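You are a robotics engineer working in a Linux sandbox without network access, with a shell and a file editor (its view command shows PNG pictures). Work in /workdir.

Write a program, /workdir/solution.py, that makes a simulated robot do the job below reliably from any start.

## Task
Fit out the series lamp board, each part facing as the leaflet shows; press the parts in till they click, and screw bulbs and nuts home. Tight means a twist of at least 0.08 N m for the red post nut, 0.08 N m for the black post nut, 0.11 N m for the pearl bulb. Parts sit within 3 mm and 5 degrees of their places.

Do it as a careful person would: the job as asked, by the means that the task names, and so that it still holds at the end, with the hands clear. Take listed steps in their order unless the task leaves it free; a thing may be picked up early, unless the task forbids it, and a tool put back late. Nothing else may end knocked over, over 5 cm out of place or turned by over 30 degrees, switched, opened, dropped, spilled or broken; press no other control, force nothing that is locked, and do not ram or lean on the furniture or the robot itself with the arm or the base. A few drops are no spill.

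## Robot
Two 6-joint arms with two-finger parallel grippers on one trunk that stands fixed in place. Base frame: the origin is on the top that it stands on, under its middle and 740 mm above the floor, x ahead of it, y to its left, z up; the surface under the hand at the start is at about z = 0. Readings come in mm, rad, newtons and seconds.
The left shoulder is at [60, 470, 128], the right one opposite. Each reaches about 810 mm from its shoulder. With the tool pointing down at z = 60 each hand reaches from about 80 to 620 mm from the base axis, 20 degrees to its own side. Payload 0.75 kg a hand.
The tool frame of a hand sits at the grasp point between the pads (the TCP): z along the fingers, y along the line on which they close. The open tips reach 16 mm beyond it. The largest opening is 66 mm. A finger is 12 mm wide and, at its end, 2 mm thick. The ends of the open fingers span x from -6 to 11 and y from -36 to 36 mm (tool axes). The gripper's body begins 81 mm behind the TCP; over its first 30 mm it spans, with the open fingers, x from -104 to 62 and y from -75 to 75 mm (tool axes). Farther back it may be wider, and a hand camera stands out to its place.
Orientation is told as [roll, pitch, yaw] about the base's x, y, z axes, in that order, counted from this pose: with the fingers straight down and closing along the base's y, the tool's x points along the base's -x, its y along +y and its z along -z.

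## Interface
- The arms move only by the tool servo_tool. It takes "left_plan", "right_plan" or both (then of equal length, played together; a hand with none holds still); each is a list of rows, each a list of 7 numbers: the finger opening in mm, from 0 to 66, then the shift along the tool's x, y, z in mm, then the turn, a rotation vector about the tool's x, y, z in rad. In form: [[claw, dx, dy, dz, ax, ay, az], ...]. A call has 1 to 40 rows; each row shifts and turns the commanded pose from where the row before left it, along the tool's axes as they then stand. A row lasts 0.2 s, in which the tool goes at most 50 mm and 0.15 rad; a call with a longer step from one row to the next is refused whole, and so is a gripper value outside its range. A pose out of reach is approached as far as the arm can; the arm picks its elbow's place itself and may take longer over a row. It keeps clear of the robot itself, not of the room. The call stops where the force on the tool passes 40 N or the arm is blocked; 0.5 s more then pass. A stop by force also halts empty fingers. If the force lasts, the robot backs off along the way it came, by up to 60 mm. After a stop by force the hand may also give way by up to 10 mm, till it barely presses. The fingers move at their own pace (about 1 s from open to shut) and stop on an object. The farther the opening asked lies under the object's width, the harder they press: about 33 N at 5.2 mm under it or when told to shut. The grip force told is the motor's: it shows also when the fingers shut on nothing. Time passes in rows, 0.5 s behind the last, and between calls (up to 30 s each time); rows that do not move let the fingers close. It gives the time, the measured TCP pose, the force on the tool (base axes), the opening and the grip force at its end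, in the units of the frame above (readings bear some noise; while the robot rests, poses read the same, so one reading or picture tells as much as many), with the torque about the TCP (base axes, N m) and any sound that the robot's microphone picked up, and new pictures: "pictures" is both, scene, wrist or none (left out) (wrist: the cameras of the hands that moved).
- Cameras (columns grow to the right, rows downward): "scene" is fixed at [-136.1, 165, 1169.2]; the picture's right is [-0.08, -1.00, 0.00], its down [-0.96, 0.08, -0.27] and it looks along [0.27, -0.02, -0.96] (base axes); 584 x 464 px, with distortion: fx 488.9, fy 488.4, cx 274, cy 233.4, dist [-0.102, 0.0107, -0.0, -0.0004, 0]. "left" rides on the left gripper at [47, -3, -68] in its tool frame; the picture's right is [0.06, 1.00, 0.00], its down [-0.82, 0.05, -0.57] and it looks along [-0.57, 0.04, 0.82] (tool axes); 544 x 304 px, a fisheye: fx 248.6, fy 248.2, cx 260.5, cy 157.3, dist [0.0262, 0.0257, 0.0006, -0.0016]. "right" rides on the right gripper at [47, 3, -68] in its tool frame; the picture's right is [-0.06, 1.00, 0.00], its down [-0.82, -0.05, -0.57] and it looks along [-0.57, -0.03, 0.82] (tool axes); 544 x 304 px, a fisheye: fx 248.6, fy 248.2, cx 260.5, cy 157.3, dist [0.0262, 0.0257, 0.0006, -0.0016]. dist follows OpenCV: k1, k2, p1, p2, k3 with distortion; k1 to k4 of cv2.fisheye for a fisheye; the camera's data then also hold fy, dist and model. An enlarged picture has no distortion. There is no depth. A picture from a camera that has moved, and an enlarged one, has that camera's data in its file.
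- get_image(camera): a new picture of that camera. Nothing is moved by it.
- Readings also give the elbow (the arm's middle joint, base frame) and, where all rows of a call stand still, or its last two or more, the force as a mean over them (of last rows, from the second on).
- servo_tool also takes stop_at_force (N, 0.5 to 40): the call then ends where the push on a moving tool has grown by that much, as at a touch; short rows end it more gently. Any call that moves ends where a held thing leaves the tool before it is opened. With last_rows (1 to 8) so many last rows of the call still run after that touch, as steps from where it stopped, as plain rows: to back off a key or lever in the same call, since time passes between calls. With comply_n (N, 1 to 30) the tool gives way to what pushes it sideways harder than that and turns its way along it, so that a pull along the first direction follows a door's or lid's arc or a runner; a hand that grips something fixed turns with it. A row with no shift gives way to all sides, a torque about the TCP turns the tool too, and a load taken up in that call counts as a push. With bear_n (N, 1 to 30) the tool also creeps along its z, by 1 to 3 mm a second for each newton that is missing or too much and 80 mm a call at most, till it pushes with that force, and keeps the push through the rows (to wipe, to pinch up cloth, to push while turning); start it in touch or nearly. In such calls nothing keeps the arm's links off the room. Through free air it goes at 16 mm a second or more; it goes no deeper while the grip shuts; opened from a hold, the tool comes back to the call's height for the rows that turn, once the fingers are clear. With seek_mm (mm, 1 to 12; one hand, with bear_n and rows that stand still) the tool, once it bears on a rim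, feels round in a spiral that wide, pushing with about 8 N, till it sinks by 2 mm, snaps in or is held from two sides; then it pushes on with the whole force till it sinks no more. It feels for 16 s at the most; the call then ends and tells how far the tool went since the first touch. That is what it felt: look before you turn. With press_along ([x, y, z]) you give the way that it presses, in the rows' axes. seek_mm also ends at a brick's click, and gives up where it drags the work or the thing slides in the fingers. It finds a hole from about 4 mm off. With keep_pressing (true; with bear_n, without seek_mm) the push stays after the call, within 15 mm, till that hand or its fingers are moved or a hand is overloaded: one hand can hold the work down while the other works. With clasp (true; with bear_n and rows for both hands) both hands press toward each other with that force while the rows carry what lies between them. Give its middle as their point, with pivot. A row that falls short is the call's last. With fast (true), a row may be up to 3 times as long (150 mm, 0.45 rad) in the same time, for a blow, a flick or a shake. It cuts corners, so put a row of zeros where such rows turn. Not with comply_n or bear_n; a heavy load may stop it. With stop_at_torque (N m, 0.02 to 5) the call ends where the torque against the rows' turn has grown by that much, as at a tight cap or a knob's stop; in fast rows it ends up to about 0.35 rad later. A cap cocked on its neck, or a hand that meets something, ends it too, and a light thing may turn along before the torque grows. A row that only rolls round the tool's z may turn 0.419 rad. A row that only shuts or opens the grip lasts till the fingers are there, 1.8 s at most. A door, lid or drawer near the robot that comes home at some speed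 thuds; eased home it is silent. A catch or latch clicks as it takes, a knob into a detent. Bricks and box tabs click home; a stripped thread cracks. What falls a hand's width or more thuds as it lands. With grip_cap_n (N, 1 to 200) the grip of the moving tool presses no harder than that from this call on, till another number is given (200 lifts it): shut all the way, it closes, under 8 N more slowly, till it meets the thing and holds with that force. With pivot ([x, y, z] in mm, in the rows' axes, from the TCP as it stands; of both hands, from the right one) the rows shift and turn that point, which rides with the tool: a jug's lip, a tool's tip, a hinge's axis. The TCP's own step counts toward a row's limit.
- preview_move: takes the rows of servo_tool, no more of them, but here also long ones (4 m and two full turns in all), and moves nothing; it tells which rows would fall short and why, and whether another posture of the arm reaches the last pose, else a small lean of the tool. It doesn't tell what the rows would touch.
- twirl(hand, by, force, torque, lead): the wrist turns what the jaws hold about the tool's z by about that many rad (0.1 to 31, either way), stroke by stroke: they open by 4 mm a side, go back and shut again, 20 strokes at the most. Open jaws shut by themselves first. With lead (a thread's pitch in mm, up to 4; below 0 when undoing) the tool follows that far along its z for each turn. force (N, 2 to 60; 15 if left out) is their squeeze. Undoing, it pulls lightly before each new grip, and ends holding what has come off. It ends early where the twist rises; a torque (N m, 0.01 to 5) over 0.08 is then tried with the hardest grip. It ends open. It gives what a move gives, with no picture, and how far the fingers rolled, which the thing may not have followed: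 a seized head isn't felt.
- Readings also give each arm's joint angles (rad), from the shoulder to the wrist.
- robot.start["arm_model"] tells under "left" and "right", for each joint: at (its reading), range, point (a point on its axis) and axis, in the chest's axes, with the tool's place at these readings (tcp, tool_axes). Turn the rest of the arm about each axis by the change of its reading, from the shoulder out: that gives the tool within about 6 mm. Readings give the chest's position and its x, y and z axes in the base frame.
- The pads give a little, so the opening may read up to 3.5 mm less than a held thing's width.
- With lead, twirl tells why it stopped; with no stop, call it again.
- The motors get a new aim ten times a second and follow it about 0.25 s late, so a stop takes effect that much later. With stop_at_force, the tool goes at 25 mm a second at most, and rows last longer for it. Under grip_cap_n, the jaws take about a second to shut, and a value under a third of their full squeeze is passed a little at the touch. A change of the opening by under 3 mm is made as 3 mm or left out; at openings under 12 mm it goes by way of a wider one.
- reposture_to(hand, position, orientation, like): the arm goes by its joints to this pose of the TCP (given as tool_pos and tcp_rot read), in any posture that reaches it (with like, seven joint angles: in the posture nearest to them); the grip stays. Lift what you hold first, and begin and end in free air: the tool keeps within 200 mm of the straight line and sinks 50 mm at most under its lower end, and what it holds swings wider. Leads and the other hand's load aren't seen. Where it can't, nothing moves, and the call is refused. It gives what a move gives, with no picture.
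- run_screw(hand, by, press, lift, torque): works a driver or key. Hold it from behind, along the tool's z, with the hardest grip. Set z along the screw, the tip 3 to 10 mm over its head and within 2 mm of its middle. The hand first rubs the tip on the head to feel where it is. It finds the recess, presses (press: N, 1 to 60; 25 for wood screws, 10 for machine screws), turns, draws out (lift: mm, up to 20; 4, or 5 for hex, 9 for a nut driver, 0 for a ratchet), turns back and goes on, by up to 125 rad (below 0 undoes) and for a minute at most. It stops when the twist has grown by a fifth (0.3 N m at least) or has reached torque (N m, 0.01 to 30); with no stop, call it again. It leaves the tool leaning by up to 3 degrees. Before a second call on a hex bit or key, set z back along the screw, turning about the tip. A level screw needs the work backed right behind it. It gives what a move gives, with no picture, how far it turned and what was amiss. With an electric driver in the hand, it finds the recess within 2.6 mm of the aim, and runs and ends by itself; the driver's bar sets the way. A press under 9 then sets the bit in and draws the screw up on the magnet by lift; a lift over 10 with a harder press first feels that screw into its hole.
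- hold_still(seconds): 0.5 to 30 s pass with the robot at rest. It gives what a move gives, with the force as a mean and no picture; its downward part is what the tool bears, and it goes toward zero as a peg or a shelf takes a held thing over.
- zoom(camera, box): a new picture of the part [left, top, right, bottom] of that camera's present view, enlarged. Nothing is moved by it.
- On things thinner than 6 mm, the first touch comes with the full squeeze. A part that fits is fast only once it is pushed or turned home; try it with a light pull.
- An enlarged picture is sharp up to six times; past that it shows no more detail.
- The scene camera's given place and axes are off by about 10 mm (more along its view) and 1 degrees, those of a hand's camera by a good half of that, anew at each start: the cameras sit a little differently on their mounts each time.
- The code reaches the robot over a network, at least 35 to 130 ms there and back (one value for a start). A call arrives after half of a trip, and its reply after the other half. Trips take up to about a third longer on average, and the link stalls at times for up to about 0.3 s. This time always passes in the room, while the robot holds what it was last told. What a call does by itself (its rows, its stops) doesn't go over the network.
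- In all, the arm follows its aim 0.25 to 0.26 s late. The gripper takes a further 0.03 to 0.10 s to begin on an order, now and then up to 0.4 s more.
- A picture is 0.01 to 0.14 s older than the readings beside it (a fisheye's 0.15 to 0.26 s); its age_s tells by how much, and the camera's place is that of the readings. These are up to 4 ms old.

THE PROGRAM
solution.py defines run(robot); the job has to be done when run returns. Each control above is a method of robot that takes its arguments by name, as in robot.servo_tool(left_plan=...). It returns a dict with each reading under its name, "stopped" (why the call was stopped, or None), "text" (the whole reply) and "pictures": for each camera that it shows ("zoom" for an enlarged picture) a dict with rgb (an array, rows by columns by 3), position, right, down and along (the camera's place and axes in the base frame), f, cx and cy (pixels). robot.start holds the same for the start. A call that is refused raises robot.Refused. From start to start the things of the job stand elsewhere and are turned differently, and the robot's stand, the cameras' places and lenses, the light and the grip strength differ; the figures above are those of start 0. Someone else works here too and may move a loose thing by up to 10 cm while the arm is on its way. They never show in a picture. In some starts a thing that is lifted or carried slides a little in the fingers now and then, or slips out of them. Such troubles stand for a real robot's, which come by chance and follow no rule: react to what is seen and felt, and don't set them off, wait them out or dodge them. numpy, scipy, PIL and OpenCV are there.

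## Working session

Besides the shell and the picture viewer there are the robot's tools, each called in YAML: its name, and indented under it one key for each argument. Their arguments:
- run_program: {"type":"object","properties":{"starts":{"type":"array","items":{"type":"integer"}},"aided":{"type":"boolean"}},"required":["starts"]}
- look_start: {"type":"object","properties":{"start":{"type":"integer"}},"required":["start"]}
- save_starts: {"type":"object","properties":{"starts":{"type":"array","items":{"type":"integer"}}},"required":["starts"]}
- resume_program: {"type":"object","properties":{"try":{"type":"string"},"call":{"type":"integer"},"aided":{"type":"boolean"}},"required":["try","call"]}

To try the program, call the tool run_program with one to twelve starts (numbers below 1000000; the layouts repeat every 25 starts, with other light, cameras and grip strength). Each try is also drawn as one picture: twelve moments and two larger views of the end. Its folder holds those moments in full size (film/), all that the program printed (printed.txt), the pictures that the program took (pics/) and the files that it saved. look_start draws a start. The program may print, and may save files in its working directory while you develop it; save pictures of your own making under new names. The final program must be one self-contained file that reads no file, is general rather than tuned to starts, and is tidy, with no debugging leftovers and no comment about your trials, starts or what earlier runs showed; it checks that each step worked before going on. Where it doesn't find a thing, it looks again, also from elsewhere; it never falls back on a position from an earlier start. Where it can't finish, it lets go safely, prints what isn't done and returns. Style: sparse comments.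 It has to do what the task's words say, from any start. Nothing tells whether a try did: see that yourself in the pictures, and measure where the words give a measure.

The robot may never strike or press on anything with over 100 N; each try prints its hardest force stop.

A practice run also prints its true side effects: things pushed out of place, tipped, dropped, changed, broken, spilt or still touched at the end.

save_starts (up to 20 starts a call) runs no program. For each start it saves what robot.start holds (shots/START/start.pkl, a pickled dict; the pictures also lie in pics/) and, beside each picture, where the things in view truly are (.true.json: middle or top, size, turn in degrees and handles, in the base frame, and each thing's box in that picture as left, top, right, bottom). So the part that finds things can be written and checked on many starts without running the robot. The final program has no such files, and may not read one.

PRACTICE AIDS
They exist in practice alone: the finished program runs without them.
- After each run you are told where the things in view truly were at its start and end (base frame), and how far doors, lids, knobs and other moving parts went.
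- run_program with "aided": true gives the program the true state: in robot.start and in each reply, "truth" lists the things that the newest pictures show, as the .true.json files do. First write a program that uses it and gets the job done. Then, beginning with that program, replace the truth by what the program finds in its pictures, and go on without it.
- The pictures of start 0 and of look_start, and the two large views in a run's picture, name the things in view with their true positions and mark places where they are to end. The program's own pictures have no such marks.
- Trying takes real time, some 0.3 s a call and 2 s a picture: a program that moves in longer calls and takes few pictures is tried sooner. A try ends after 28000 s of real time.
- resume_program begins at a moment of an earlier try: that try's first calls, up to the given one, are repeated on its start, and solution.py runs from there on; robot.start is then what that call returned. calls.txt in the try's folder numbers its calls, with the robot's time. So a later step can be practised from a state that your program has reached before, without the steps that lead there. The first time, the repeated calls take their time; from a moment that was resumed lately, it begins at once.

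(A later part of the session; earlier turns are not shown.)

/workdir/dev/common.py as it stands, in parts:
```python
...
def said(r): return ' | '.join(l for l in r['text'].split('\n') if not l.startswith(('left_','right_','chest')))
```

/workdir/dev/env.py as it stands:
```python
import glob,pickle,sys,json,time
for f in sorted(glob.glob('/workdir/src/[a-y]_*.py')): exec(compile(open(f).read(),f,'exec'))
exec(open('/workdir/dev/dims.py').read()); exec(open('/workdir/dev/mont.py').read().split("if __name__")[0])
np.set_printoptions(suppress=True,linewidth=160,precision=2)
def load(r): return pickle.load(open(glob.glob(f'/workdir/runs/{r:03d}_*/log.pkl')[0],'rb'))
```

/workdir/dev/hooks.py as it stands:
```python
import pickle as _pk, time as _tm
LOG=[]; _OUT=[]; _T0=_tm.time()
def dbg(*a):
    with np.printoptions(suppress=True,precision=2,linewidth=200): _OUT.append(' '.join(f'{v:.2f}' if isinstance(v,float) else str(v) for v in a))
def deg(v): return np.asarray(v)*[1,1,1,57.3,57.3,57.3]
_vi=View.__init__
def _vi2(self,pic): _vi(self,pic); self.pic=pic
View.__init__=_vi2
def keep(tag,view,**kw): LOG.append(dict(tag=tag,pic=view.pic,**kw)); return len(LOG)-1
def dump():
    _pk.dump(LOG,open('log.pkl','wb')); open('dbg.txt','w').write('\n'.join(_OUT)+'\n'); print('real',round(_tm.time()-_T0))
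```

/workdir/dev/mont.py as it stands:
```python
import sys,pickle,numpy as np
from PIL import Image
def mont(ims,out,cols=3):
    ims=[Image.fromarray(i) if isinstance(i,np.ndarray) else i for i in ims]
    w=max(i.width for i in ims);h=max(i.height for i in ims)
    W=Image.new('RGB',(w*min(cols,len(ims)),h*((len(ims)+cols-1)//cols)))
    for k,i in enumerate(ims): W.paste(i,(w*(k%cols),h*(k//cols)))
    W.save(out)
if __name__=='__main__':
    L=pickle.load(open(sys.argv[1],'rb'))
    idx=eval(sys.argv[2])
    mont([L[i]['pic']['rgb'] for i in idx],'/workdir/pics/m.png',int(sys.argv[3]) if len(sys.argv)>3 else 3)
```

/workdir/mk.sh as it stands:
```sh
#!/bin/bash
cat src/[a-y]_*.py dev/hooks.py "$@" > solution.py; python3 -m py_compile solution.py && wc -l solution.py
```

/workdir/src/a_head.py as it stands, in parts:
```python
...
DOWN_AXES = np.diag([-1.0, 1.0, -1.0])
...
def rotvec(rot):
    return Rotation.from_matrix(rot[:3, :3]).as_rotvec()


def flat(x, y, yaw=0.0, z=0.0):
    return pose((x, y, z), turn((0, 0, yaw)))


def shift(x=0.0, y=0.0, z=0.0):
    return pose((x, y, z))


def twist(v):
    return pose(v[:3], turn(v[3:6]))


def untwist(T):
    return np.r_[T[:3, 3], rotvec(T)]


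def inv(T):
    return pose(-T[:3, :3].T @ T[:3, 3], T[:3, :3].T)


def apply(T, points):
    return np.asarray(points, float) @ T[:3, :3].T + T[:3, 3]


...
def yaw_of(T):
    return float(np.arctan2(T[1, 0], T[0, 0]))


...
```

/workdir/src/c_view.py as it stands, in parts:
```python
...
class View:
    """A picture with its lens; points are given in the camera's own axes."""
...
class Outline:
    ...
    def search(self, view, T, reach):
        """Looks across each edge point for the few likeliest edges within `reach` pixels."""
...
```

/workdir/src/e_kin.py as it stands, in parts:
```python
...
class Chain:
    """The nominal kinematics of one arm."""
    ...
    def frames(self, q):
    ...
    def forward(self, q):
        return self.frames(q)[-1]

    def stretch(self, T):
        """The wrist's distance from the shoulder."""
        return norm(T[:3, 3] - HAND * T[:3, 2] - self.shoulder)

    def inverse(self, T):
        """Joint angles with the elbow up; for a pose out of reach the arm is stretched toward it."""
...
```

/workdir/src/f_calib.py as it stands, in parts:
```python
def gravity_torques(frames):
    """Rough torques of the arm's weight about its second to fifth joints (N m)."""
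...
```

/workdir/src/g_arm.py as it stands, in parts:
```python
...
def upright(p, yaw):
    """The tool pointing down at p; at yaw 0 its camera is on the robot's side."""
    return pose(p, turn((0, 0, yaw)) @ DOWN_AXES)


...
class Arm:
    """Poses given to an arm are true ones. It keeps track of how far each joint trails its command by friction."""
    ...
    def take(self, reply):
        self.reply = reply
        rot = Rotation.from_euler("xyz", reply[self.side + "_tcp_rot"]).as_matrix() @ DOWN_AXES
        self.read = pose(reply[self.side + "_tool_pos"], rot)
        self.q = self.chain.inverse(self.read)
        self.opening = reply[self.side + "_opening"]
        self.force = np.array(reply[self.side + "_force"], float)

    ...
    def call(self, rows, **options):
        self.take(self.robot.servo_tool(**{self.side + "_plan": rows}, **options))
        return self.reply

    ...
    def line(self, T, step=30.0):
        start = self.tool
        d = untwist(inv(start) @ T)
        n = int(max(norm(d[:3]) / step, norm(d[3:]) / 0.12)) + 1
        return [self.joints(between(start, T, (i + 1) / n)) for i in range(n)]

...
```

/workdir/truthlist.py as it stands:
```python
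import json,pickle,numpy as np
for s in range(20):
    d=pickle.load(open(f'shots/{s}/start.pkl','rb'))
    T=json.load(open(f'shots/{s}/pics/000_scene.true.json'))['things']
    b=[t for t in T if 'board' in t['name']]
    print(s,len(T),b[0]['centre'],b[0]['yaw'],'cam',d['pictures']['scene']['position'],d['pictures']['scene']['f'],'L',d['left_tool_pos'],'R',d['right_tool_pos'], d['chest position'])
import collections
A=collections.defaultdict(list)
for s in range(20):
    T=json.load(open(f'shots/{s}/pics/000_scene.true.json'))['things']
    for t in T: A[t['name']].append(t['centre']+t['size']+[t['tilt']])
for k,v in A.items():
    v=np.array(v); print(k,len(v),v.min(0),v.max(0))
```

View /workdir/pics/m.png

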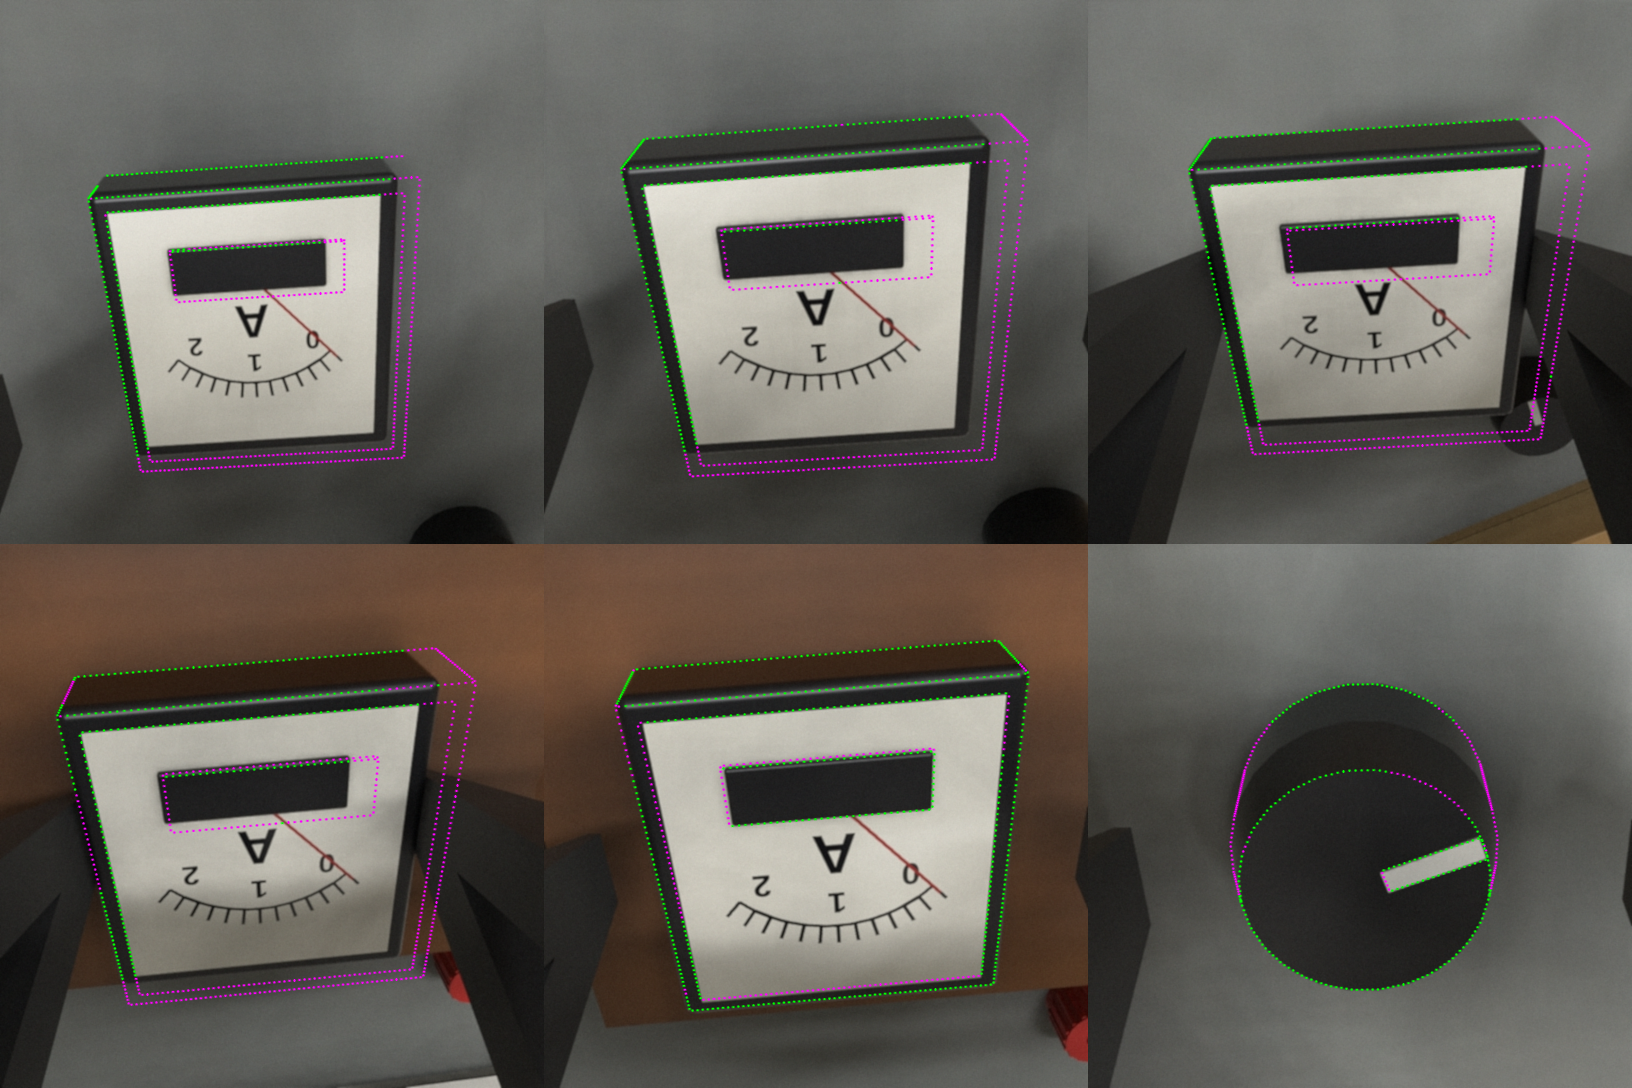

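```bash
cd /workdir && python3 truthlist.py | tail -18 | cut -c1-200; cat > dev/e8.py <<'E'
def rpy_of(T): return Rotation.from_matrix(T[:3,:3]@DOWN_AXES).as_euler('xyz').tolist()
def run(robot):
    rng=np.random.default_rng(1); out=[]
    try:
        for side in ('left','right'):
            a=Arm(robot,side); s=a.chain.sign
            for k,p in enumerate([(230,-s*380,190),(330,-s*200,190),(300,-s*0+s*40,190)]):
                T=upright(p,0.3*k); t0=a.reply['clock']
                r=robot.reposture_to(hand=side,position=list(map(float,p)),orientation=rpy_of(T)); a.take(r)
                dbg('reposture',r['clock']-t0,deg(untwist(inv(T)@a.read)),a.force,said(r))
                C=T.copy(); q0=a.chain.inverse(T)
                for i in range(22):
                    qc=q0+rng.normal(size=6)*np.array([.004,.012,.007,.004,.004,.004])*(1 if i<16 else 2.5)
                    N=a.chain.forward(qc); r=a.call([[66]+untwist(inv(C)@N).tolist()]+[[66,0,0,0,0,0,0]]*3); C=N
                    out.append(dict(side=side,k=k,qc=qc,q=a.q,qr=r[side+'_joint angles'],F=r[side+'_force'],M=r[side+'_ft_torque'],text=r['text']))
                t0=a.reply['clock']; before=a.read
                r=robot.reposture_to(hand=side,position=r[side+'_tool_pos'],orientation=r[side+'_tcp_rot']); a.take(r)
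                dbg('reset',r['clock']-t0,deg(untwist(inv(before)@a.read)),a.force)
            T=upright((230,-s*380,190),0); a.take(robot.reposture_to(hand=side,position=T[:3,3].tolist(),orientation=rpy_of(T)))
            if side=='left':
                dbg(out[-1]['text'])
                for yaw in np.arange(-2.5,2.6,1.0):
                    A=upright((143,339,150),yaw); G=upright((143,339,33),yaw); t=_tm.time()
                    r=robot.preview_move(left_plan=[[50]+untwist(inv(T)@A).tolist(),[50]+untwist(inv(A)@G).tolist()])
                    dbg('preview',yaw,_tm.time()-t,{k:v for k,v in r.items() if k!='pictures'})
    finally:
        _pk.dump(out,open('out.pkl','wb')); dump()
E
./mk.sh dev/common.py dev/e8.py
```

```text
14 16 [344.0, 24.0, 38.0] -90.0 cam [6.1400e+01 9.0000e-01 1.1494e+03] 532.6 L [284.1, 212.2, 324.4] R [348.6, -64.4, 229.9] [0.0, -0.0, 128.2]
15 16 [316.0, -75.0, 38.0] -89.0 cam [  44.6   56.5 1123.4] 496.5 L [338.0, 107.1, 230.7] R [305.9, -179.1, 286.1] [0.1, -0.1, 128.0]
16 16 [359.0, -80.0, 38.0] 90.0 cam [-266.4  156.2 1453.2] 591.1 L [337.9, 106.4, 232.6] R [396.0, -470.4, 228.4] [0.0, 0.0, 128.1]
17 16 [368.0, 116.0, 38.0] -94.0 cam [-284.7 -514.2  864.7] 467.7 L [328.6, 433.1, 280.4] R [396.2, -469.9, 204.8] [0.0, 0.1, 128.0]
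18 16 [328.0, -65.0, 38.0] -89.0 cam [-144.4   15.2 1120.1] 457.8 L [326.4, 138.7, 260.8] R [333.8, -117.5, 230.9] [-0.0, -0.0, 128.1]
19 16 [325.0, -60.0, 38.0] -90.0 cam [-203.8  267.7 1413.3] 591.1 L [289.6, 19.9, 229.7] R [378.7, -238.9, 232.7] [0.0, -0.1, 127.8]
series lamp board 20 [196. -80.  38. 360. 200.  76.   0.] [368. 116.  38. 360. 200.  76.   0.]
switch module 60 [   4. -110.   14.   26.   46.   28.    0.] [530. 572.  14.  26.  46.  28.   0.]
pilot lamp module 20 [ 39. 115.  13.  26.  46.  26.   0.] [404. 515.  13.  26.  46.  26.   0.]
three-pin module 20 [ 24. -60.  12.  48.  46.  24.   0.] [538. 492.  12.  48.  46.  24.   0.]
cover plate 20 [251. 244.   5. 184.  58.   9.   0.] [524. 492.   5. 184.  58.   9.   0.]
round voltmeter 20 [  67. -581.   13.   51.   51.   26.    0.] [475.  43.  13.  51.  51.  26.   0.]
square ammeter 20 [  85. -485.   13.   48.   48.   26.    0.] [499.  38.  13.  48.  48.  26.   0.]
fuse carrier 40 [ 17. -85.  15.  46.  18.  29.   0.] [558. 469.  15.  46.  18.  29.   0.]
pointer knob 20 [  70. -513.    9.   26.   26.   18.    0.] [ 602. -102.    9.   26.   26.   18.    0.]
red post nut 20 [  48. -528.    9.   17.   17.   17.    0.] [620.  -1.   9.  17.  17.  17.   0.]
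black post nut 20 [  52. -450.    9.   17.   17.   17.    0.] [497.  32.   9.  17.  17.  17.   0.]
pearl bulb 40 [  51. -558.   38.   45.   43.   75.    0.] [600.  73.  38.  45.  43.  75.   0.]
795 solution.py
```

run_program:
  starts: [3]

```text
start 3: the program crashed; ended at 68 s after 49 calls; force stops 0; side effects: none; picture: runs/011_start3/film.png
truly, at the start (base frame, mm): series lamp board middle [271.0, 71.0, 38.0], turned -90.0 degrees; switch module middle [333.0, 572.0, 14.0], turned 132.0 degrees; switch module middle [363.0, 322.0, 14.0], turned -17.0 degrees; switch module middle [118.0, 73.0, 14.0], turned -119.0 degrees; pilot lamp module middle [249.0, 500.0, 13.0], turned 6.0 degrees; three-pin module middle [288.0, 365.0, 12.0], turned -55.0 degrees; cover plate middle [431.0, 474.0, 5.0], turned 8.0 degrees; round voltmeter middle [81.0, -292.0, 13.0], turned 9.0 degrees; square ammeter middle [183.0, -248.0, 13.0], turned -120.0 degrees; fuse carrier middle [17.0, 245.0, 15.0], turned 122.0 degrees; fuse carrier middle [143.0, 339.0, 15.0], turned 130.0 degrees; pointer knob middle [269.0, -243.0, 9.0], turned 79.0 degrees; red post nut middle [416.0, -1.0, 9.0], turned 154.0 degrees; black post nut middle [107.0, -29.0, 9.0], turned -150.0 degrees; pearl bulb middle [429.0, 73.0, 38.0], turned -121.0 degrees; pearl bulb middle [202.0, -152.0, 38.0], turned -105.0 degrees
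truly, at the end (base frame, mm): series lamp board middle [271.0, 71.0, 38.0], turned -90.0 degrees; switch module middle [333.0, 572.0, 14.0], turned 132.0 degrees; switch module middle [363.0, 322.0, 14.0], turned -17.0 degrees; switch module middle [118.0, 73.0, 14.0], turned -119.0 degrees; pilot lamp module middle [249.0, 500.0, 13.0], turned 6.0 degrees; three-pin module middle [288.0, 365.0, 12.0], turned -55.0 degrees; cover plate middle [431.0, 474.0, 5.0], turned 8.0 degrees; round voltmeter middle [81.0, -292.0, 13.0], turned 9.0 degrees; square ammeter middle [183.0, -248.0, 13.0], turned -120.0 degrees; fuse carrier middle [17.0, 245.0, 15.0], turned 122.0 degrees; fuse carrier middle [143.0, 339.0, 15.0], turned 130.0 degrees; pointer knob middle [269.0, -243.0, 9.0], turned 79.0 degrees; red post nut middle [416.0, -1.0, 9.0], turned 154.0 degrees; black post nut middle [107.0, -29.0, 9.0], turned -150.0 degrees; pearl bulb middle [429.0, 73.0, 38.0], turned -121.0 degrees; pearl bulb middle [202.0, -152.0, 38.0], turned -105.0 degrees
real 52
Traceback (most recent call last):
  File "solution.py", line 777, in run
    r=robot.reposture_to(hand=side,position=list(map(float,p)),orientation=rpy_of(T)); a.take(r)
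Refused: it found no way there; nothing moved
```

```bash
cd /workdir && cat runs/011_start3/dbg.txt | cut -c1-400; cat > dev/t12.py <<'E'
exec(open('/workdir/dev/env.py').read())
import sys
O=pickle.load(open(glob.glob(f'/workdir/runs/{int(sys.argv[1]):03d}_*/out.pkl')[0],'rb'))
def jac(ch,q):
    F=ch.frames(q); tcp=F[-1][:3,3]; s=ch.sign; J=[]
    for T,ax in zip(F,((0,0,s),(0,1,0),(0,1,0),(0,0,s),(0,1,0),(0,0,s))):
        w=T[:3,:3]@ax; J.append(np.r_[np.cross(w,tcp-T[:3,3])/1000,w])
    return np.array(J)
for side in ('left','right'):
  ch=Chain(side)
  for k in range(3):
    E=[o for o in O if o['side']==side and o['k']==k]
    if not E: continue
    tau=np.array([jac(ch,o['q'])@np.r_[o['F'],o['M']] for o in E]); e=np.array([o['qc']-o['q'] for o in E])
    print(side,k,'grav',gravity_torques(ch.frames(E[0]['q'])))
    for j in range(6):
        A=np.c_[e[:,j],np.ones(len(e))]; c=np.linalg.lstsq(A,tau[:,j],rcond=None)[0]; r=tau[:,j]-A@c
        print('  J',j+1,'Kp %.1f bias %.2f (%.1f mrad) rms %.3f (%.1f mrad)  slack range %.1f %.1f'%(-c[0],c[1],-c[1]/c[0]*1000,r.std(),abs(r.std()/c[0]*1000),e[:,j].min()*1000,e[:,j].max()*1000))
E
python3 dev/t12.py 11
```

```text
reposture 1.70 [-0.4  -1.5   2.4  -0.63  1.2   0.18] [ 5.6 -6.3  4.4] clock: 1.7
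reset 0.80 [-0.    0.1   0.2  -0.    0.11 -0.11] [ 0.  -0.1  3.6]
reposture 1.50 [ 0.18  5.18  4.8  -1.09  0.63  0.18] [-6.5  7.5 -3.3] clock: 35.1
reset 1.00 [-0.08 -0.44  0.5   0.    0.    0.  ] [0.5 0.5 3. ]
left 0 grav [ 1.42  3.5  -0.   -0.02]
  J 1 Kp 34.0 bias 0.02 (0.6 mrad) rms 0.178 (5.2 mrad)  slack range -8.8 7.3
  J 2 Kp 35.0 bias -0.19 (-5.4 mrad) rms 0.453 (12.9 mrad)  slack range -21.5 5.4
  J 3 Kp 267.1 bias -1.82 (-6.8 mrad) rms 0.735 (2.8 mrad)  slack range -15.5 3.0
  J 4 Kp 30.4 bias 0.05 (1.6 mrad) rms 0.230 (7.6 mrad)  slack range -3.6 3.1
  J 5 Kp -26.4 bias -0.24 (9.0 mrad) rms 0.679 (25.7 mrad)  slack range -5.8 5.0
  J 6 Kp 2.0 bias 0.00 (2.5 mrad) rms 0.021 (10.8 mrad)  slack range -7.3 5.7
left 1 grav [ 5.25  3.49 -0.   -0.01]
  J 1 Kp 66.5 bias 0.03 (0.5 mrad) rms 0.236 (3.5 mrad)  slack range -4.9 2.7
  J 2 Kp 6.0 bias 0.10 (17.1 mrad) rms 0.780 (129.4 mrad)  slack range -39.1 -1.9
  J 3 Kp 347.6 bias -1.70 (-4.9 mrad) rms 1.074 (3.1 mrad)  slack range -16.1 3.4
  J 4 Kp 13.5 bias 0.05 (3.5 mrad) rms 0.156 (11.6 mrad)  slack range -4.4 5.7
  J 5 Kp 121.8 bias 0.14 (1.1 mrad) rms 1.251 (10.3 mrad)  slack range -6.2 6.9
  J 6 Kp 1.8 bias -0.00 (-0.7 mrad) rms 0.022 (12.0 mrad)  slack range -8.5 5.4
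```

```bash
cd /workdir && sed -i "s/np.r_\[o\['F'\],o\['M'\]\]/np.r_[o['F'],SG*np.array(o['M'])]/; s/^import sys/import sys; SG=float(sys.argv[2])/" dev/t12.py && python3 dev/t12.py 11 -1; python3 - <<'E'
import pickle,numpy as np
np.set_printoptions(suppress=True,precision=2,linewidth=160)
O=pickle.load(open('/workdir/runs/011_start3/out.pkl','rb'))
for o in O[22:36]: print((o['qc']-o['q'])*1000,o['F'],o['M'])
print(O[0]['text'])
E
```

```text
left 0 grav [ 1.42  3.5  -0.   -0.02]
  J 1 Kp 38.0 bias 0.03 (0.7 mrad) rms 0.182 (4.8 mrad)  slack range -8.8 7.3
  J 2 Kp 34.8 bias -0.29 (-8.4 mrad) rms 0.746 (21.4 mrad)  slack range -21.5 5.4
  J 3 Kp 302.9 bias -2.12 (-7.0 mrad) rms 0.894 (3.0 mrad)  slack range -15.5 3.0
  J 4 Kp 13.6 bias 0.03 (2.0 mrad) rms 0.217 (16.0 mrad)  slack range -3.6 3.1
  J 5 Kp -135.8 bias -0.28 (2.1 mrad) rms 0.665 (4.9 mrad)  slack range -5.8 5.0
  J 6 Kp -2.0 bias -0.00 (2.5 mrad) rms 0.021 (10.8 mrad)  slack range -7.3 5.7
left 1 grav [ 5.25  3.49 -0.   -0.01]
  J 1 Kp 68.2 bias 0.03 (0.5 mrad) rms 0.244 (3.6 mrad)  slack range -4.9 2.7
  J 2 Kp 14.6 bias -0.07 (-4.7 mrad) rms 0.913 (62.5 mrad)  slack range -39.1 -1.9
  J 3 Kp 320.5 bias -1.59 (-4.9 mrad) rms 1.348 (4.2 mrad)  slack range -16.1 3.4
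  J 4 Kp -14.0 bias 0.03 (-2.2 mrad) rms 0.162 (11.6 mrad)  slack range -4.4 5.7
  J 5 Kp 34.9 bias 0.19 (5.4 mrad) rms 1.278 (36.6 mrad)  slack range -6.2 6.9
  J 6 Kp -1.8 bias 0.00 (-0.7 mrad) rms 0.022 (12.0 mrad)  slack range -8.5 5.4
[  2.73  -2.85 -10.89  -2.79  -5.56   3.57] [-5.9, 5.5, -1.8] [0.15, 0.3, 0.01]
[  2.28 -19.4  -11.52   2.58  -3.48   5.44] [-4.0, 3.3, -4.6] [-0.06, -0.14, -0.02]
[ -0.12 -11.98  -4.51   3.36  -2.86  -3.96] [-0.1, 0.6, 0.8] [0.05, 0.15, -0.01]
[  2.02 -12.31 -12.46  -3.93   0.67   0.25] [1.0, 0.9, 0.8] [0.15, 0.24, -0.03]
[ -4.54  -3.97 -16.14   1.46   3.54  -5.94] [-6.8, 6.2, -4.0] [-0.2, -0.11, 0.02]
[-1.92 -3.6  -0.72  1.52  6.9  -4.4 ] [1.7, -0.7, 3.3] [-0.16, -0.21, 0.0]
[-0.9  -8.05 -6.27 -0.24 -1.69 -4.72] [-4.5, 3.6, -2.7] [-0.15, -0.22, 0.01]
[-4.27 -1.99 -8.23 -0.78  0.44  0.28] [-4.8, 3.2, -0.2] [0.03, 0.12, 0.04]
[  0.94 -10.2   -9.5    2.8    0.59  -8.5 ] [-4.3, 4.4, -4.6] [-0.16, -0.24, 0.02]
[ -4.27 -10.31 -11.78   0.03  -3.46   1.87] [-6.5, 6.1, -4.3] [-0.02, 0.07, 0.02]
[  0.85 -39.11   0.63  -1.79  -0.43  -4.83] [6.3, -5.1, -1.1] [-0.24, -0.2, -0.01]
[ -0.46 -17.48  -3.1    5.67  -0.71  -2.81] [6.2, -6.0, 3.9] [0.28, 0.2, -0.01]
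[-4.86 -6.69 -9.71  3.09 -3.4  -4.84] [-5.5, 3.7, -2.0] [0.17, 0.12, 0.0]
[ -0.05 -14.04  -3.71  -4.35   1.01  -3.49] [4.7, -4.9, 4.3] [0.12, 0.22, 0.04]
clock: 3.1
left_tool_pos: [229.7, 380.1, 185.8]
left_tcp_rot: [0.014, 0.023, -0.003]
left_force: [4.6, -3.7, 4.7]
left_mean force: [4.52, -4.32, 3.81]
left_ft_torque: [-0.03, 0.02, 0.05]
left_opening: 65.9
left_grasp_force: 0.1
left_joint angles: [0.487, -0.531, 0.0, 2.206, 0.0, 1.494, 0.483]
left_elbow: [-28.9, 517.0, 417.0]
right_tool_pos: [395.7, -470.3, 204.4]
right_tcp_rot: [-0.003, 0.011, 0.003]
right_force: [-0.1, -0.5, 0.1]
right_mean force: [0.24, -0.14, 0.32]
right_ft_torque: [0.06, 0.04, 0.0]
right_opening: 65.9
right_grasp_force: 0.0
right_joint angles: [0.0, -0.068, 0.0, 1.73, -0.003, 1.491, -0.003]
right_elbow: [99.1, -470.0, 431.0]
left joints allow a turn about the tool's z of: [3.491, -2.443]
chest position: [-0.1, 0.0, 127.8]
chest axes: [[1.0, 0.0, 0.0], [0.0, 1.0, 0.0], [0.0, 0.0, 1.0]]
```

```bash
cd /workdir && cat > dev/truth.py <<'E'
NAMES={'switch module':'switch','pilot lamp module':'pilot','three-pin module':'socket','cover plate':'cover','round voltmeter':'voltmeter','square ammeter':'ammeter','fuse carrier':'fuse','pointer knob':'knob','red post nut':'red nut','black post nut':'black nut','pearl bulb':'bulb','series lamp board':'board'}
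def truth(s):
    T=json.load(open(f'/workdir/shots/{s}/pics/000_scene.true.json'))['things']
    L=[(NAMES[t['name']],flat(t['centre'][0],t['centre'][1],np.radians(t['yaw']))) for t in T]
    return [p for k,p in L if k=='board'][0],[(k,p) for k,p in L if k!='board']
E
cat > dev/t13.py <<'E'
exec(open('/workdir/dev/env.py').read()); exec(open('/workdir/dev/truth.py').read())
TCP=dict(switch=30,pilot=30,socket=30,cover=18,voltmeter=30,ammeter=30,fuse=33,knob=20,bulb=62); TCP['red nut']=TCP['black nut']=21
SL=[('switch',-135,-62,48),('switch',-107,-62,48),('switch',-79,-62,48),('pilot',-51,-62,48),('socket',-12,-62,48),('cover',-68,-62,66),('voltmeter',68,63,48),('ammeter',138,63,48),('knob',20,4,58),('fuse',-135,4,60),('fuse',-60,4,60),('red nut',85,4,65),('black nut',140,4,65),('bulb',-140,63,76),('bulb',-70,63,76),('bulb',0,63,76)]
C=[Chain('left'),Chain('right')]
for s in range(20):
    B,L=truth(s); o=[]; need=0
    def st(k,p,z): return np.array([c.stretch(upright((p[0],p[1],z+TCP[k]),0)) for c in C])
    slots=[(k,st(k,apply(B,(x,y,0)),z+3)) for k,x,y,z in SL]
    for k,d in slots:
        if d.min()>575: o.append(f'SLOT {k} {d.min():.0f}')
    for k,P in L:
        d=st(k,P[:3,3],0)
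        if d.min()>570 or d.min()<230: o.append(f'{k} {d.min():.0f}')
        best=min(np.maximum(d,e).min() for kk,e in slots if kk==k)
        if best>595: need+=1
    print(s,B[:2,3],round(np.degrees(yaw_of(B))),'handover',need,'; '.join(o))
E
python3 dev/t13.py
```

```text
0 [276.  49.] -2 handover 6 SLOT black nut 575; switch 189; fuse 166; fuse 191
1 [325.  42.] -90 handover 2 SLOT bulb 580; switch 195; pilot 171; red nut 187; black nut 205
2 [257.  16.] -89 handover 0 switch 191; fuse 216; knob 173; bulb 201
3 [271.  71.] -90 handover 2 pilot 217; voltmeter 206; fuse 187; red nut 596
4 [325. -60.] -90 handover 0 SLOT bulb 604; socket 201; red nut 194
5 [313. -53.] -95 handover 0 SLOT bulb 600; switch 577; pilot 180; red nut 178
6 [264. -66.] 22 handover 9 SLOT black nut 590; ammeter 228; red nut 581; black nut 160
7 [322. -70.] -88 handover 0 SLOT bulb 607; switch 190; fuse 595; red nut 223; bulb 201
8 [196.  53.] -93 handover 2 switch 213; pilot 188; voltmeter 589; ammeter 186; fuse 203; knob 189
9 [333. -45.] -86 handover 0 SLOT bulb 591; SLOT bulb 585; switch 167; ammeter 226; fuse 206
10 [368.  53.] 90 handover 8 SLOT switch 577; SLOT switch 598; SLOT pilot 616; SLOT socket 587; SLOT cover 608; SLOT fuse 579; switch 203; red nut 176
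11 [325.  40.] -90 handover 2 SLOT bulb 581; switch 211; bulb 600
12 [330.  42.] -92 handover 3 SLOT bulb 584; switch 228; knob 180; black nut 626
13 [325. -60.] -90 handover 0 SLOT bulb 604; socket 592; red nut 169; bulb 193
14 [344.  24.] -90 handover 2 SLOT bulb 604; ammeter 228; knob 592
15 [316. -75.] -89 handover 1 SLOT bulb 603; switch 204; ammeter 204; fuse 618; knob 214; bulb 589
16 [359. -80.] 90 handover 8 switch 165; pilot 184; knob 228; black nut 180
17 [368. 116.] -94 handover 4 SLOT voltmeter 582; SLOT ammeter 592; switch 198; switch 163; pilot 216; ammeter 168; fuse 188
18 [328. -65.] -89 handover 0 SLOT bulb 608; red nut 207
19 [325. -60.] -90 handover 1 SLOT bulb 604; pilot 160; socket 209; fuse 620; knob 155; red nut 213
```

```bash
cd /workdir && cat > dev/e9.py <<'E'
def rpy_of(T): return Rotation.from_matrix(T[:3,:3]@DOWN_AXES).as_euler('xyz').tolist()
def run(robot):
    rng=np.random.default_rng(1); out=[]
    try:
        for side,p in (('right',(300,-470,200)),('left',(260,330,190))):
            T=upright(p,0); robot.reposture_to(hand=side,position=list(map(float,p)),orientation=rpy_of(T))
        ch=Chain('left'); t=_tm.time()
        def pv(G):
            A=shift(z=170-G[2,3])@G
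            q0,q1=ch.inverse(T),ch.inverse(A)
            M=ch.forward((q0+q1)/2)
            rows=[[50]+untwist(inv(a)@b).tolist() for a,b in ((T,M),(M,A),(A,G))]
            try: r=robot.preview_move(left_plan=rows)
            except robot.Refused as e: r=dict(text='REFUSED '+str(e))
            out.append(dict(G=G,text=r['text'],keys=list(r)))
        for i in range(170):
            r=rng.uniform(90,230); b=rng.uniform(-2.2,.6)
            pv(upright((60+r*np.cos(b),470+r*np.sin(b),rng.uniform(18,45)),b+rng.uniform(-2.9,2.9))@twist([0,0,0,0,rng.choice([0,0,.25,-.25]),0]))
        for i in range(90):
            r=rng.uniform(70,190); b=rng.uniform(-.3,1.8); p=np.array((r*np.cos(b),r*np.sin(b),rng.uniform(18,45)))
            pv(upright(p,np.arctan2(p[1]-470,p[0]-60)+rng.uniform(-2.9,2.9))@twist([0,0,0,0,rng.choice([0,0,.25,-.25]),0]))
        dbg(_tm.time()-t)
        keep('scene',View(robot.get_image(camera='scene')['pictures']['scene']))
    finally:
        _pk.dump(out,open('out.pkl','wb')); dump()
E
./mk.sh dev/common.py dev/e9.py
```

```text
793 solution.py
```

run_program:
  starts: [3]

```text
start 3: the program ran to its end; ended at 30 s after 263 calls; force stops 0; side effects: none; picture: runs/012_start3/film.png
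truly, at the start (base frame, mm): series lamp board middle [271.0, 71.0, 38.0], turned -90.0 degrees; switch module middle [333.0, 572.0, 14.0], turned 132.0 degrees; switch module middle [363.0, 322.0, 14.0], turned -17.0 degrees; switch module middle [118.0, 73.0, 14.0], turned -119.0 degrees; pilot lamp module middle [249.0, 500.0, 13.0], turned 6.0 degrees; three-pin module middle [288.0, 365.0, 12.0], turned -55.0 degrees; cover plate middle [431.0, 474.0, 5.0], turned 8.0 degrees; round voltmeter middle [81.0, -292.0, 13.0], turned 9.0 degrees; square ammeter middle [183.0, -248.0, 13.0], turned -120.0 degrees; fuse carrier middle [17.0, 245.0, 15.0], turned 122.0 degrees; fuse carrier middle [143.0, 339.0, 15.0], turned 130.0 degrees; pointer knob middle [269.0, -243.0, 9.0], turned 79.0 degrees; red post nut middle [416.0, -1.0, 9.0], turned 154.0 degrees; black post nut middle [107.0, -29.0, 9.0], turned -150.0 degrees; pearl bulb middle [429.0, 73.0, 38.0], turned -121.0 degrees; pearl bulb middle [202.0, -152.0, 38.0], turned -105.0 degrees
truly, at the end (base frame, mm): series lamp board middle [271.0, 71.0, 38.0], turned -90.0 degrees; switch module middle [333.0, 572.0, 14.0], turned 132.0 degrees; switch module middle [363.0, 322.0, 14.0], turned -17.0 degrees; switch module middle [118.0, 73.0, 14.0], turned -119.0 degrees; pilot lamp module middle [249.0, 500.0, 13.0], turned 6.0 degrees; three-pin module middle [288.0, 365.0, 12.0], turned -55.0 degrees; cover plate middle [431.0, 474.0, 5.0], turned 8.0 degrees; round voltmeter middle [81.0, -292.0, 13.0], turned 9.0 degrees; square ammeter middle [183.0, -248.0, 13.0], turned -120.0 degrees; fuse carrier middle [17.0, 245.0, 15.0], turned 122.0 degrees; fuse carrier middle [143.0, 339.0, 15.0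], turned 130.0 degrees; pointer knob middle [269.0, -243.0, 9.0], turned 79.0 degrees; red post nut middle [416.0, -1.0, 9.0], turned 154.0 degrees; black post nut middle [107.0, -29.0, 9.0], turned -150.0 degrees; pearl bulb middle [429.0, 73.0, 38.0], turned -121.0 degrees; pearl bulb middle [202.0, -152.0, 38.0], turned -105.0 degrees
real 59
```

```bash
cd /workdir && cat runs/012_start3/dbg.txt; python3 - <<'E'
import pickle,numpy as np,collections,re
O=pickle.load(open('/workdir/runs/012_start3/out.pkl','rb'))
print(O[0]['keys'])
C=collections.defaultdict(list)
for o in O: C[re.sub(r'-?[\d.]+','#',o['text'])].append(o['text'])
for k,v in sorted(C.items(),key=lambda kv:-len(kv[1]))[:8]: print(len(v),v[0][:700]); print()
E
```

```text
56.53
['stopped', 'text', 'every row is in reach', 'pictures']
155 every row is in reach

70 left hand would fall short: row 3 (row 3: the arm would meet the robot's body; short by 97.0 mm and 0.0 rad; no clear posture reaches the last pose from here)

30 left hand would fall short: row 3 (row 3: the arm would meet the robot's body; short by 15.0 mm and 0.0 rad; no clear posture reaches the last pose from here; it does with the tool turned by [-0.244, 0.105, 0.0] rad about the base axes)

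2 left hand would fall short: row 3 (row 3: the arm would meet the robot's body; short by 128.0 mm and 0.017 rad; another posture of the arm reaches the last pose)

2 left hand would fall short: row 2, 3 (row 2: the arm would meet the robot's body; short by 57.0 mm and 0.349 rad; no clear posture reaches the last pose from here; it does with the tool turned by [-0.052, -0.262, -0.052] rad about the base axes)

1 left hand would fall short: row 2, 3 (row 2: the arm would meet the robot's body; short by 18.0 mm and 0.14 rad; another posture of the arm reaches the last pose)
```

```bash
cd /workdir && cat > dev/t14.py <<'E'
exec(open('/workdir/dev/env.py').read())
import re
import matplotlib; matplotlib.use('Agg'); import matplotlib.pyplot as plt
O=pickle.load(open('/workdir/runs/012_start3/out.pkl','rb'))
fig,ax=plt.subplots(2,3,figsize=(16,10))
for row,(sl,c) in enumerate(((slice(0,170),(60,470,0)),(slice(170,None),(0,0,0)))):
    for o in O[sl]:
        G=o['G']; ok=o['text'].startswith('every'); m=re.search(r'short by ([\d.]+)',o['text'])
        lean=rotvec(inv(upright((0,0,0),yaw_of(G)+np.pi))@G)[1]; col=0 if abs(lean)<.1 else 1 if lean>0 else 2
        p=apply(inv(G),np.array(c)+[0,0,120.])
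        ax[row,col].plot(p[0],p[1],'go' if ok else 'rx')
        if not ok: ax[row,col].text(p[0],p[1],str(int(float(m.group(1)))),fontsize=8)
    for a in ax[row]: a.set_aspect('equal'); a.grid(); a.set_xlim(-250,250); a.set_ylim(-250,250)
plt.tight_layout(); plt.savefig('pics/m.png',dpi=80)
E
python3 dev/t14.py
```

```text
Traceback (most recent call last):
  File "/workdir/dev/t14.py", line 3, in <module>
    import matplotlib; matplotlib.use('Agg'); import matplotlib.pyplot as plt
    ^^^^^^^^^^^^^^^^^
ModuleNotFoundError: No module named 'matplotlib'
```

```bash
cd /workdir && cat > dev/t14.py <<'E'
exec(open('/workdir/dev/env.py').read())
import re
O=pickle.load(open('/workdir/runs/012_start3/out.pkl','rb'))
ims=[]
for row,(sl,c) in enumerate(((slice(0,170),(60,470,0)),(slice(170,None),(0,0,0)))):
    I=[np.full((500,500,3),255,np.uint8) for _ in range(3)]
    for im in I:
        for k in range(0,500,50): cv2.line(im,(k,0),(k,500),(220,220,220)); cv2.line(im,(0,k),(500,k),(220,220,220))
        cv2.rectangle(im,(250-104,250-75),(250+62,250+75),(0,0,255))
    for o in O[sl]:
        G=o['G']; ok=o['text'].startswith('every'); m=re.search(r'short by ([\d.]+)',o['text'])
        lean=np.arcsin(G[2,0]); col=0 if abs(lean)<.1 else 1 if lean>0 else 2
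        p=apply(inv(G),np.array(c)+[0,0,120.]); u=(int(p[0])+250,int(p[1])+250)
        cv2.circle(I[col],u,4,(0,160,0) if ok else (255,0,0),-1)
        if not ok: cv2.putText(I[col],str(int(float(m.group(1)))),(u[0]+4,u[1]),0,.35,(0,0,0))
    ims+=I
mont(ims,'pics/m.png')
E
python3 dev/t14.py
```

```text
(no output)
```

View /workdir/pics/m.png

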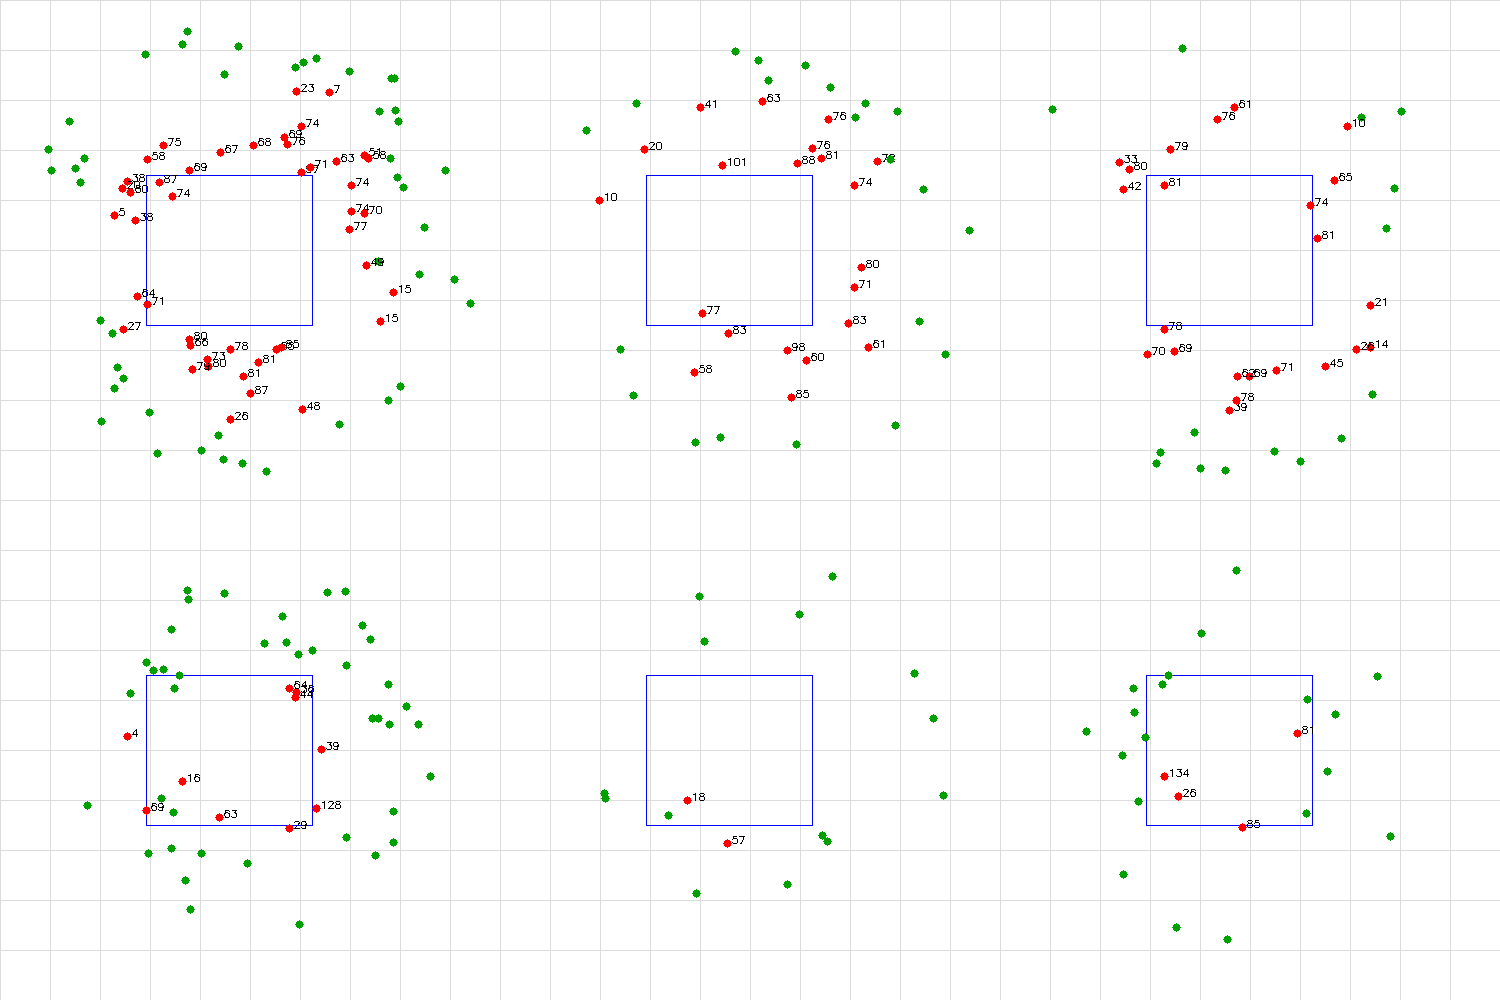

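```bash
cd /workdir
python3 - <<'E'
exec(open('/workdir/dev/env.py').read())
mont([np.array(Image.open(f'shots/{s}/pics/000_scene.png').convert('RGB')) for s in (0,6,8,10,16,17)],'pics/m.png')
E
```

```text
(no output)
```

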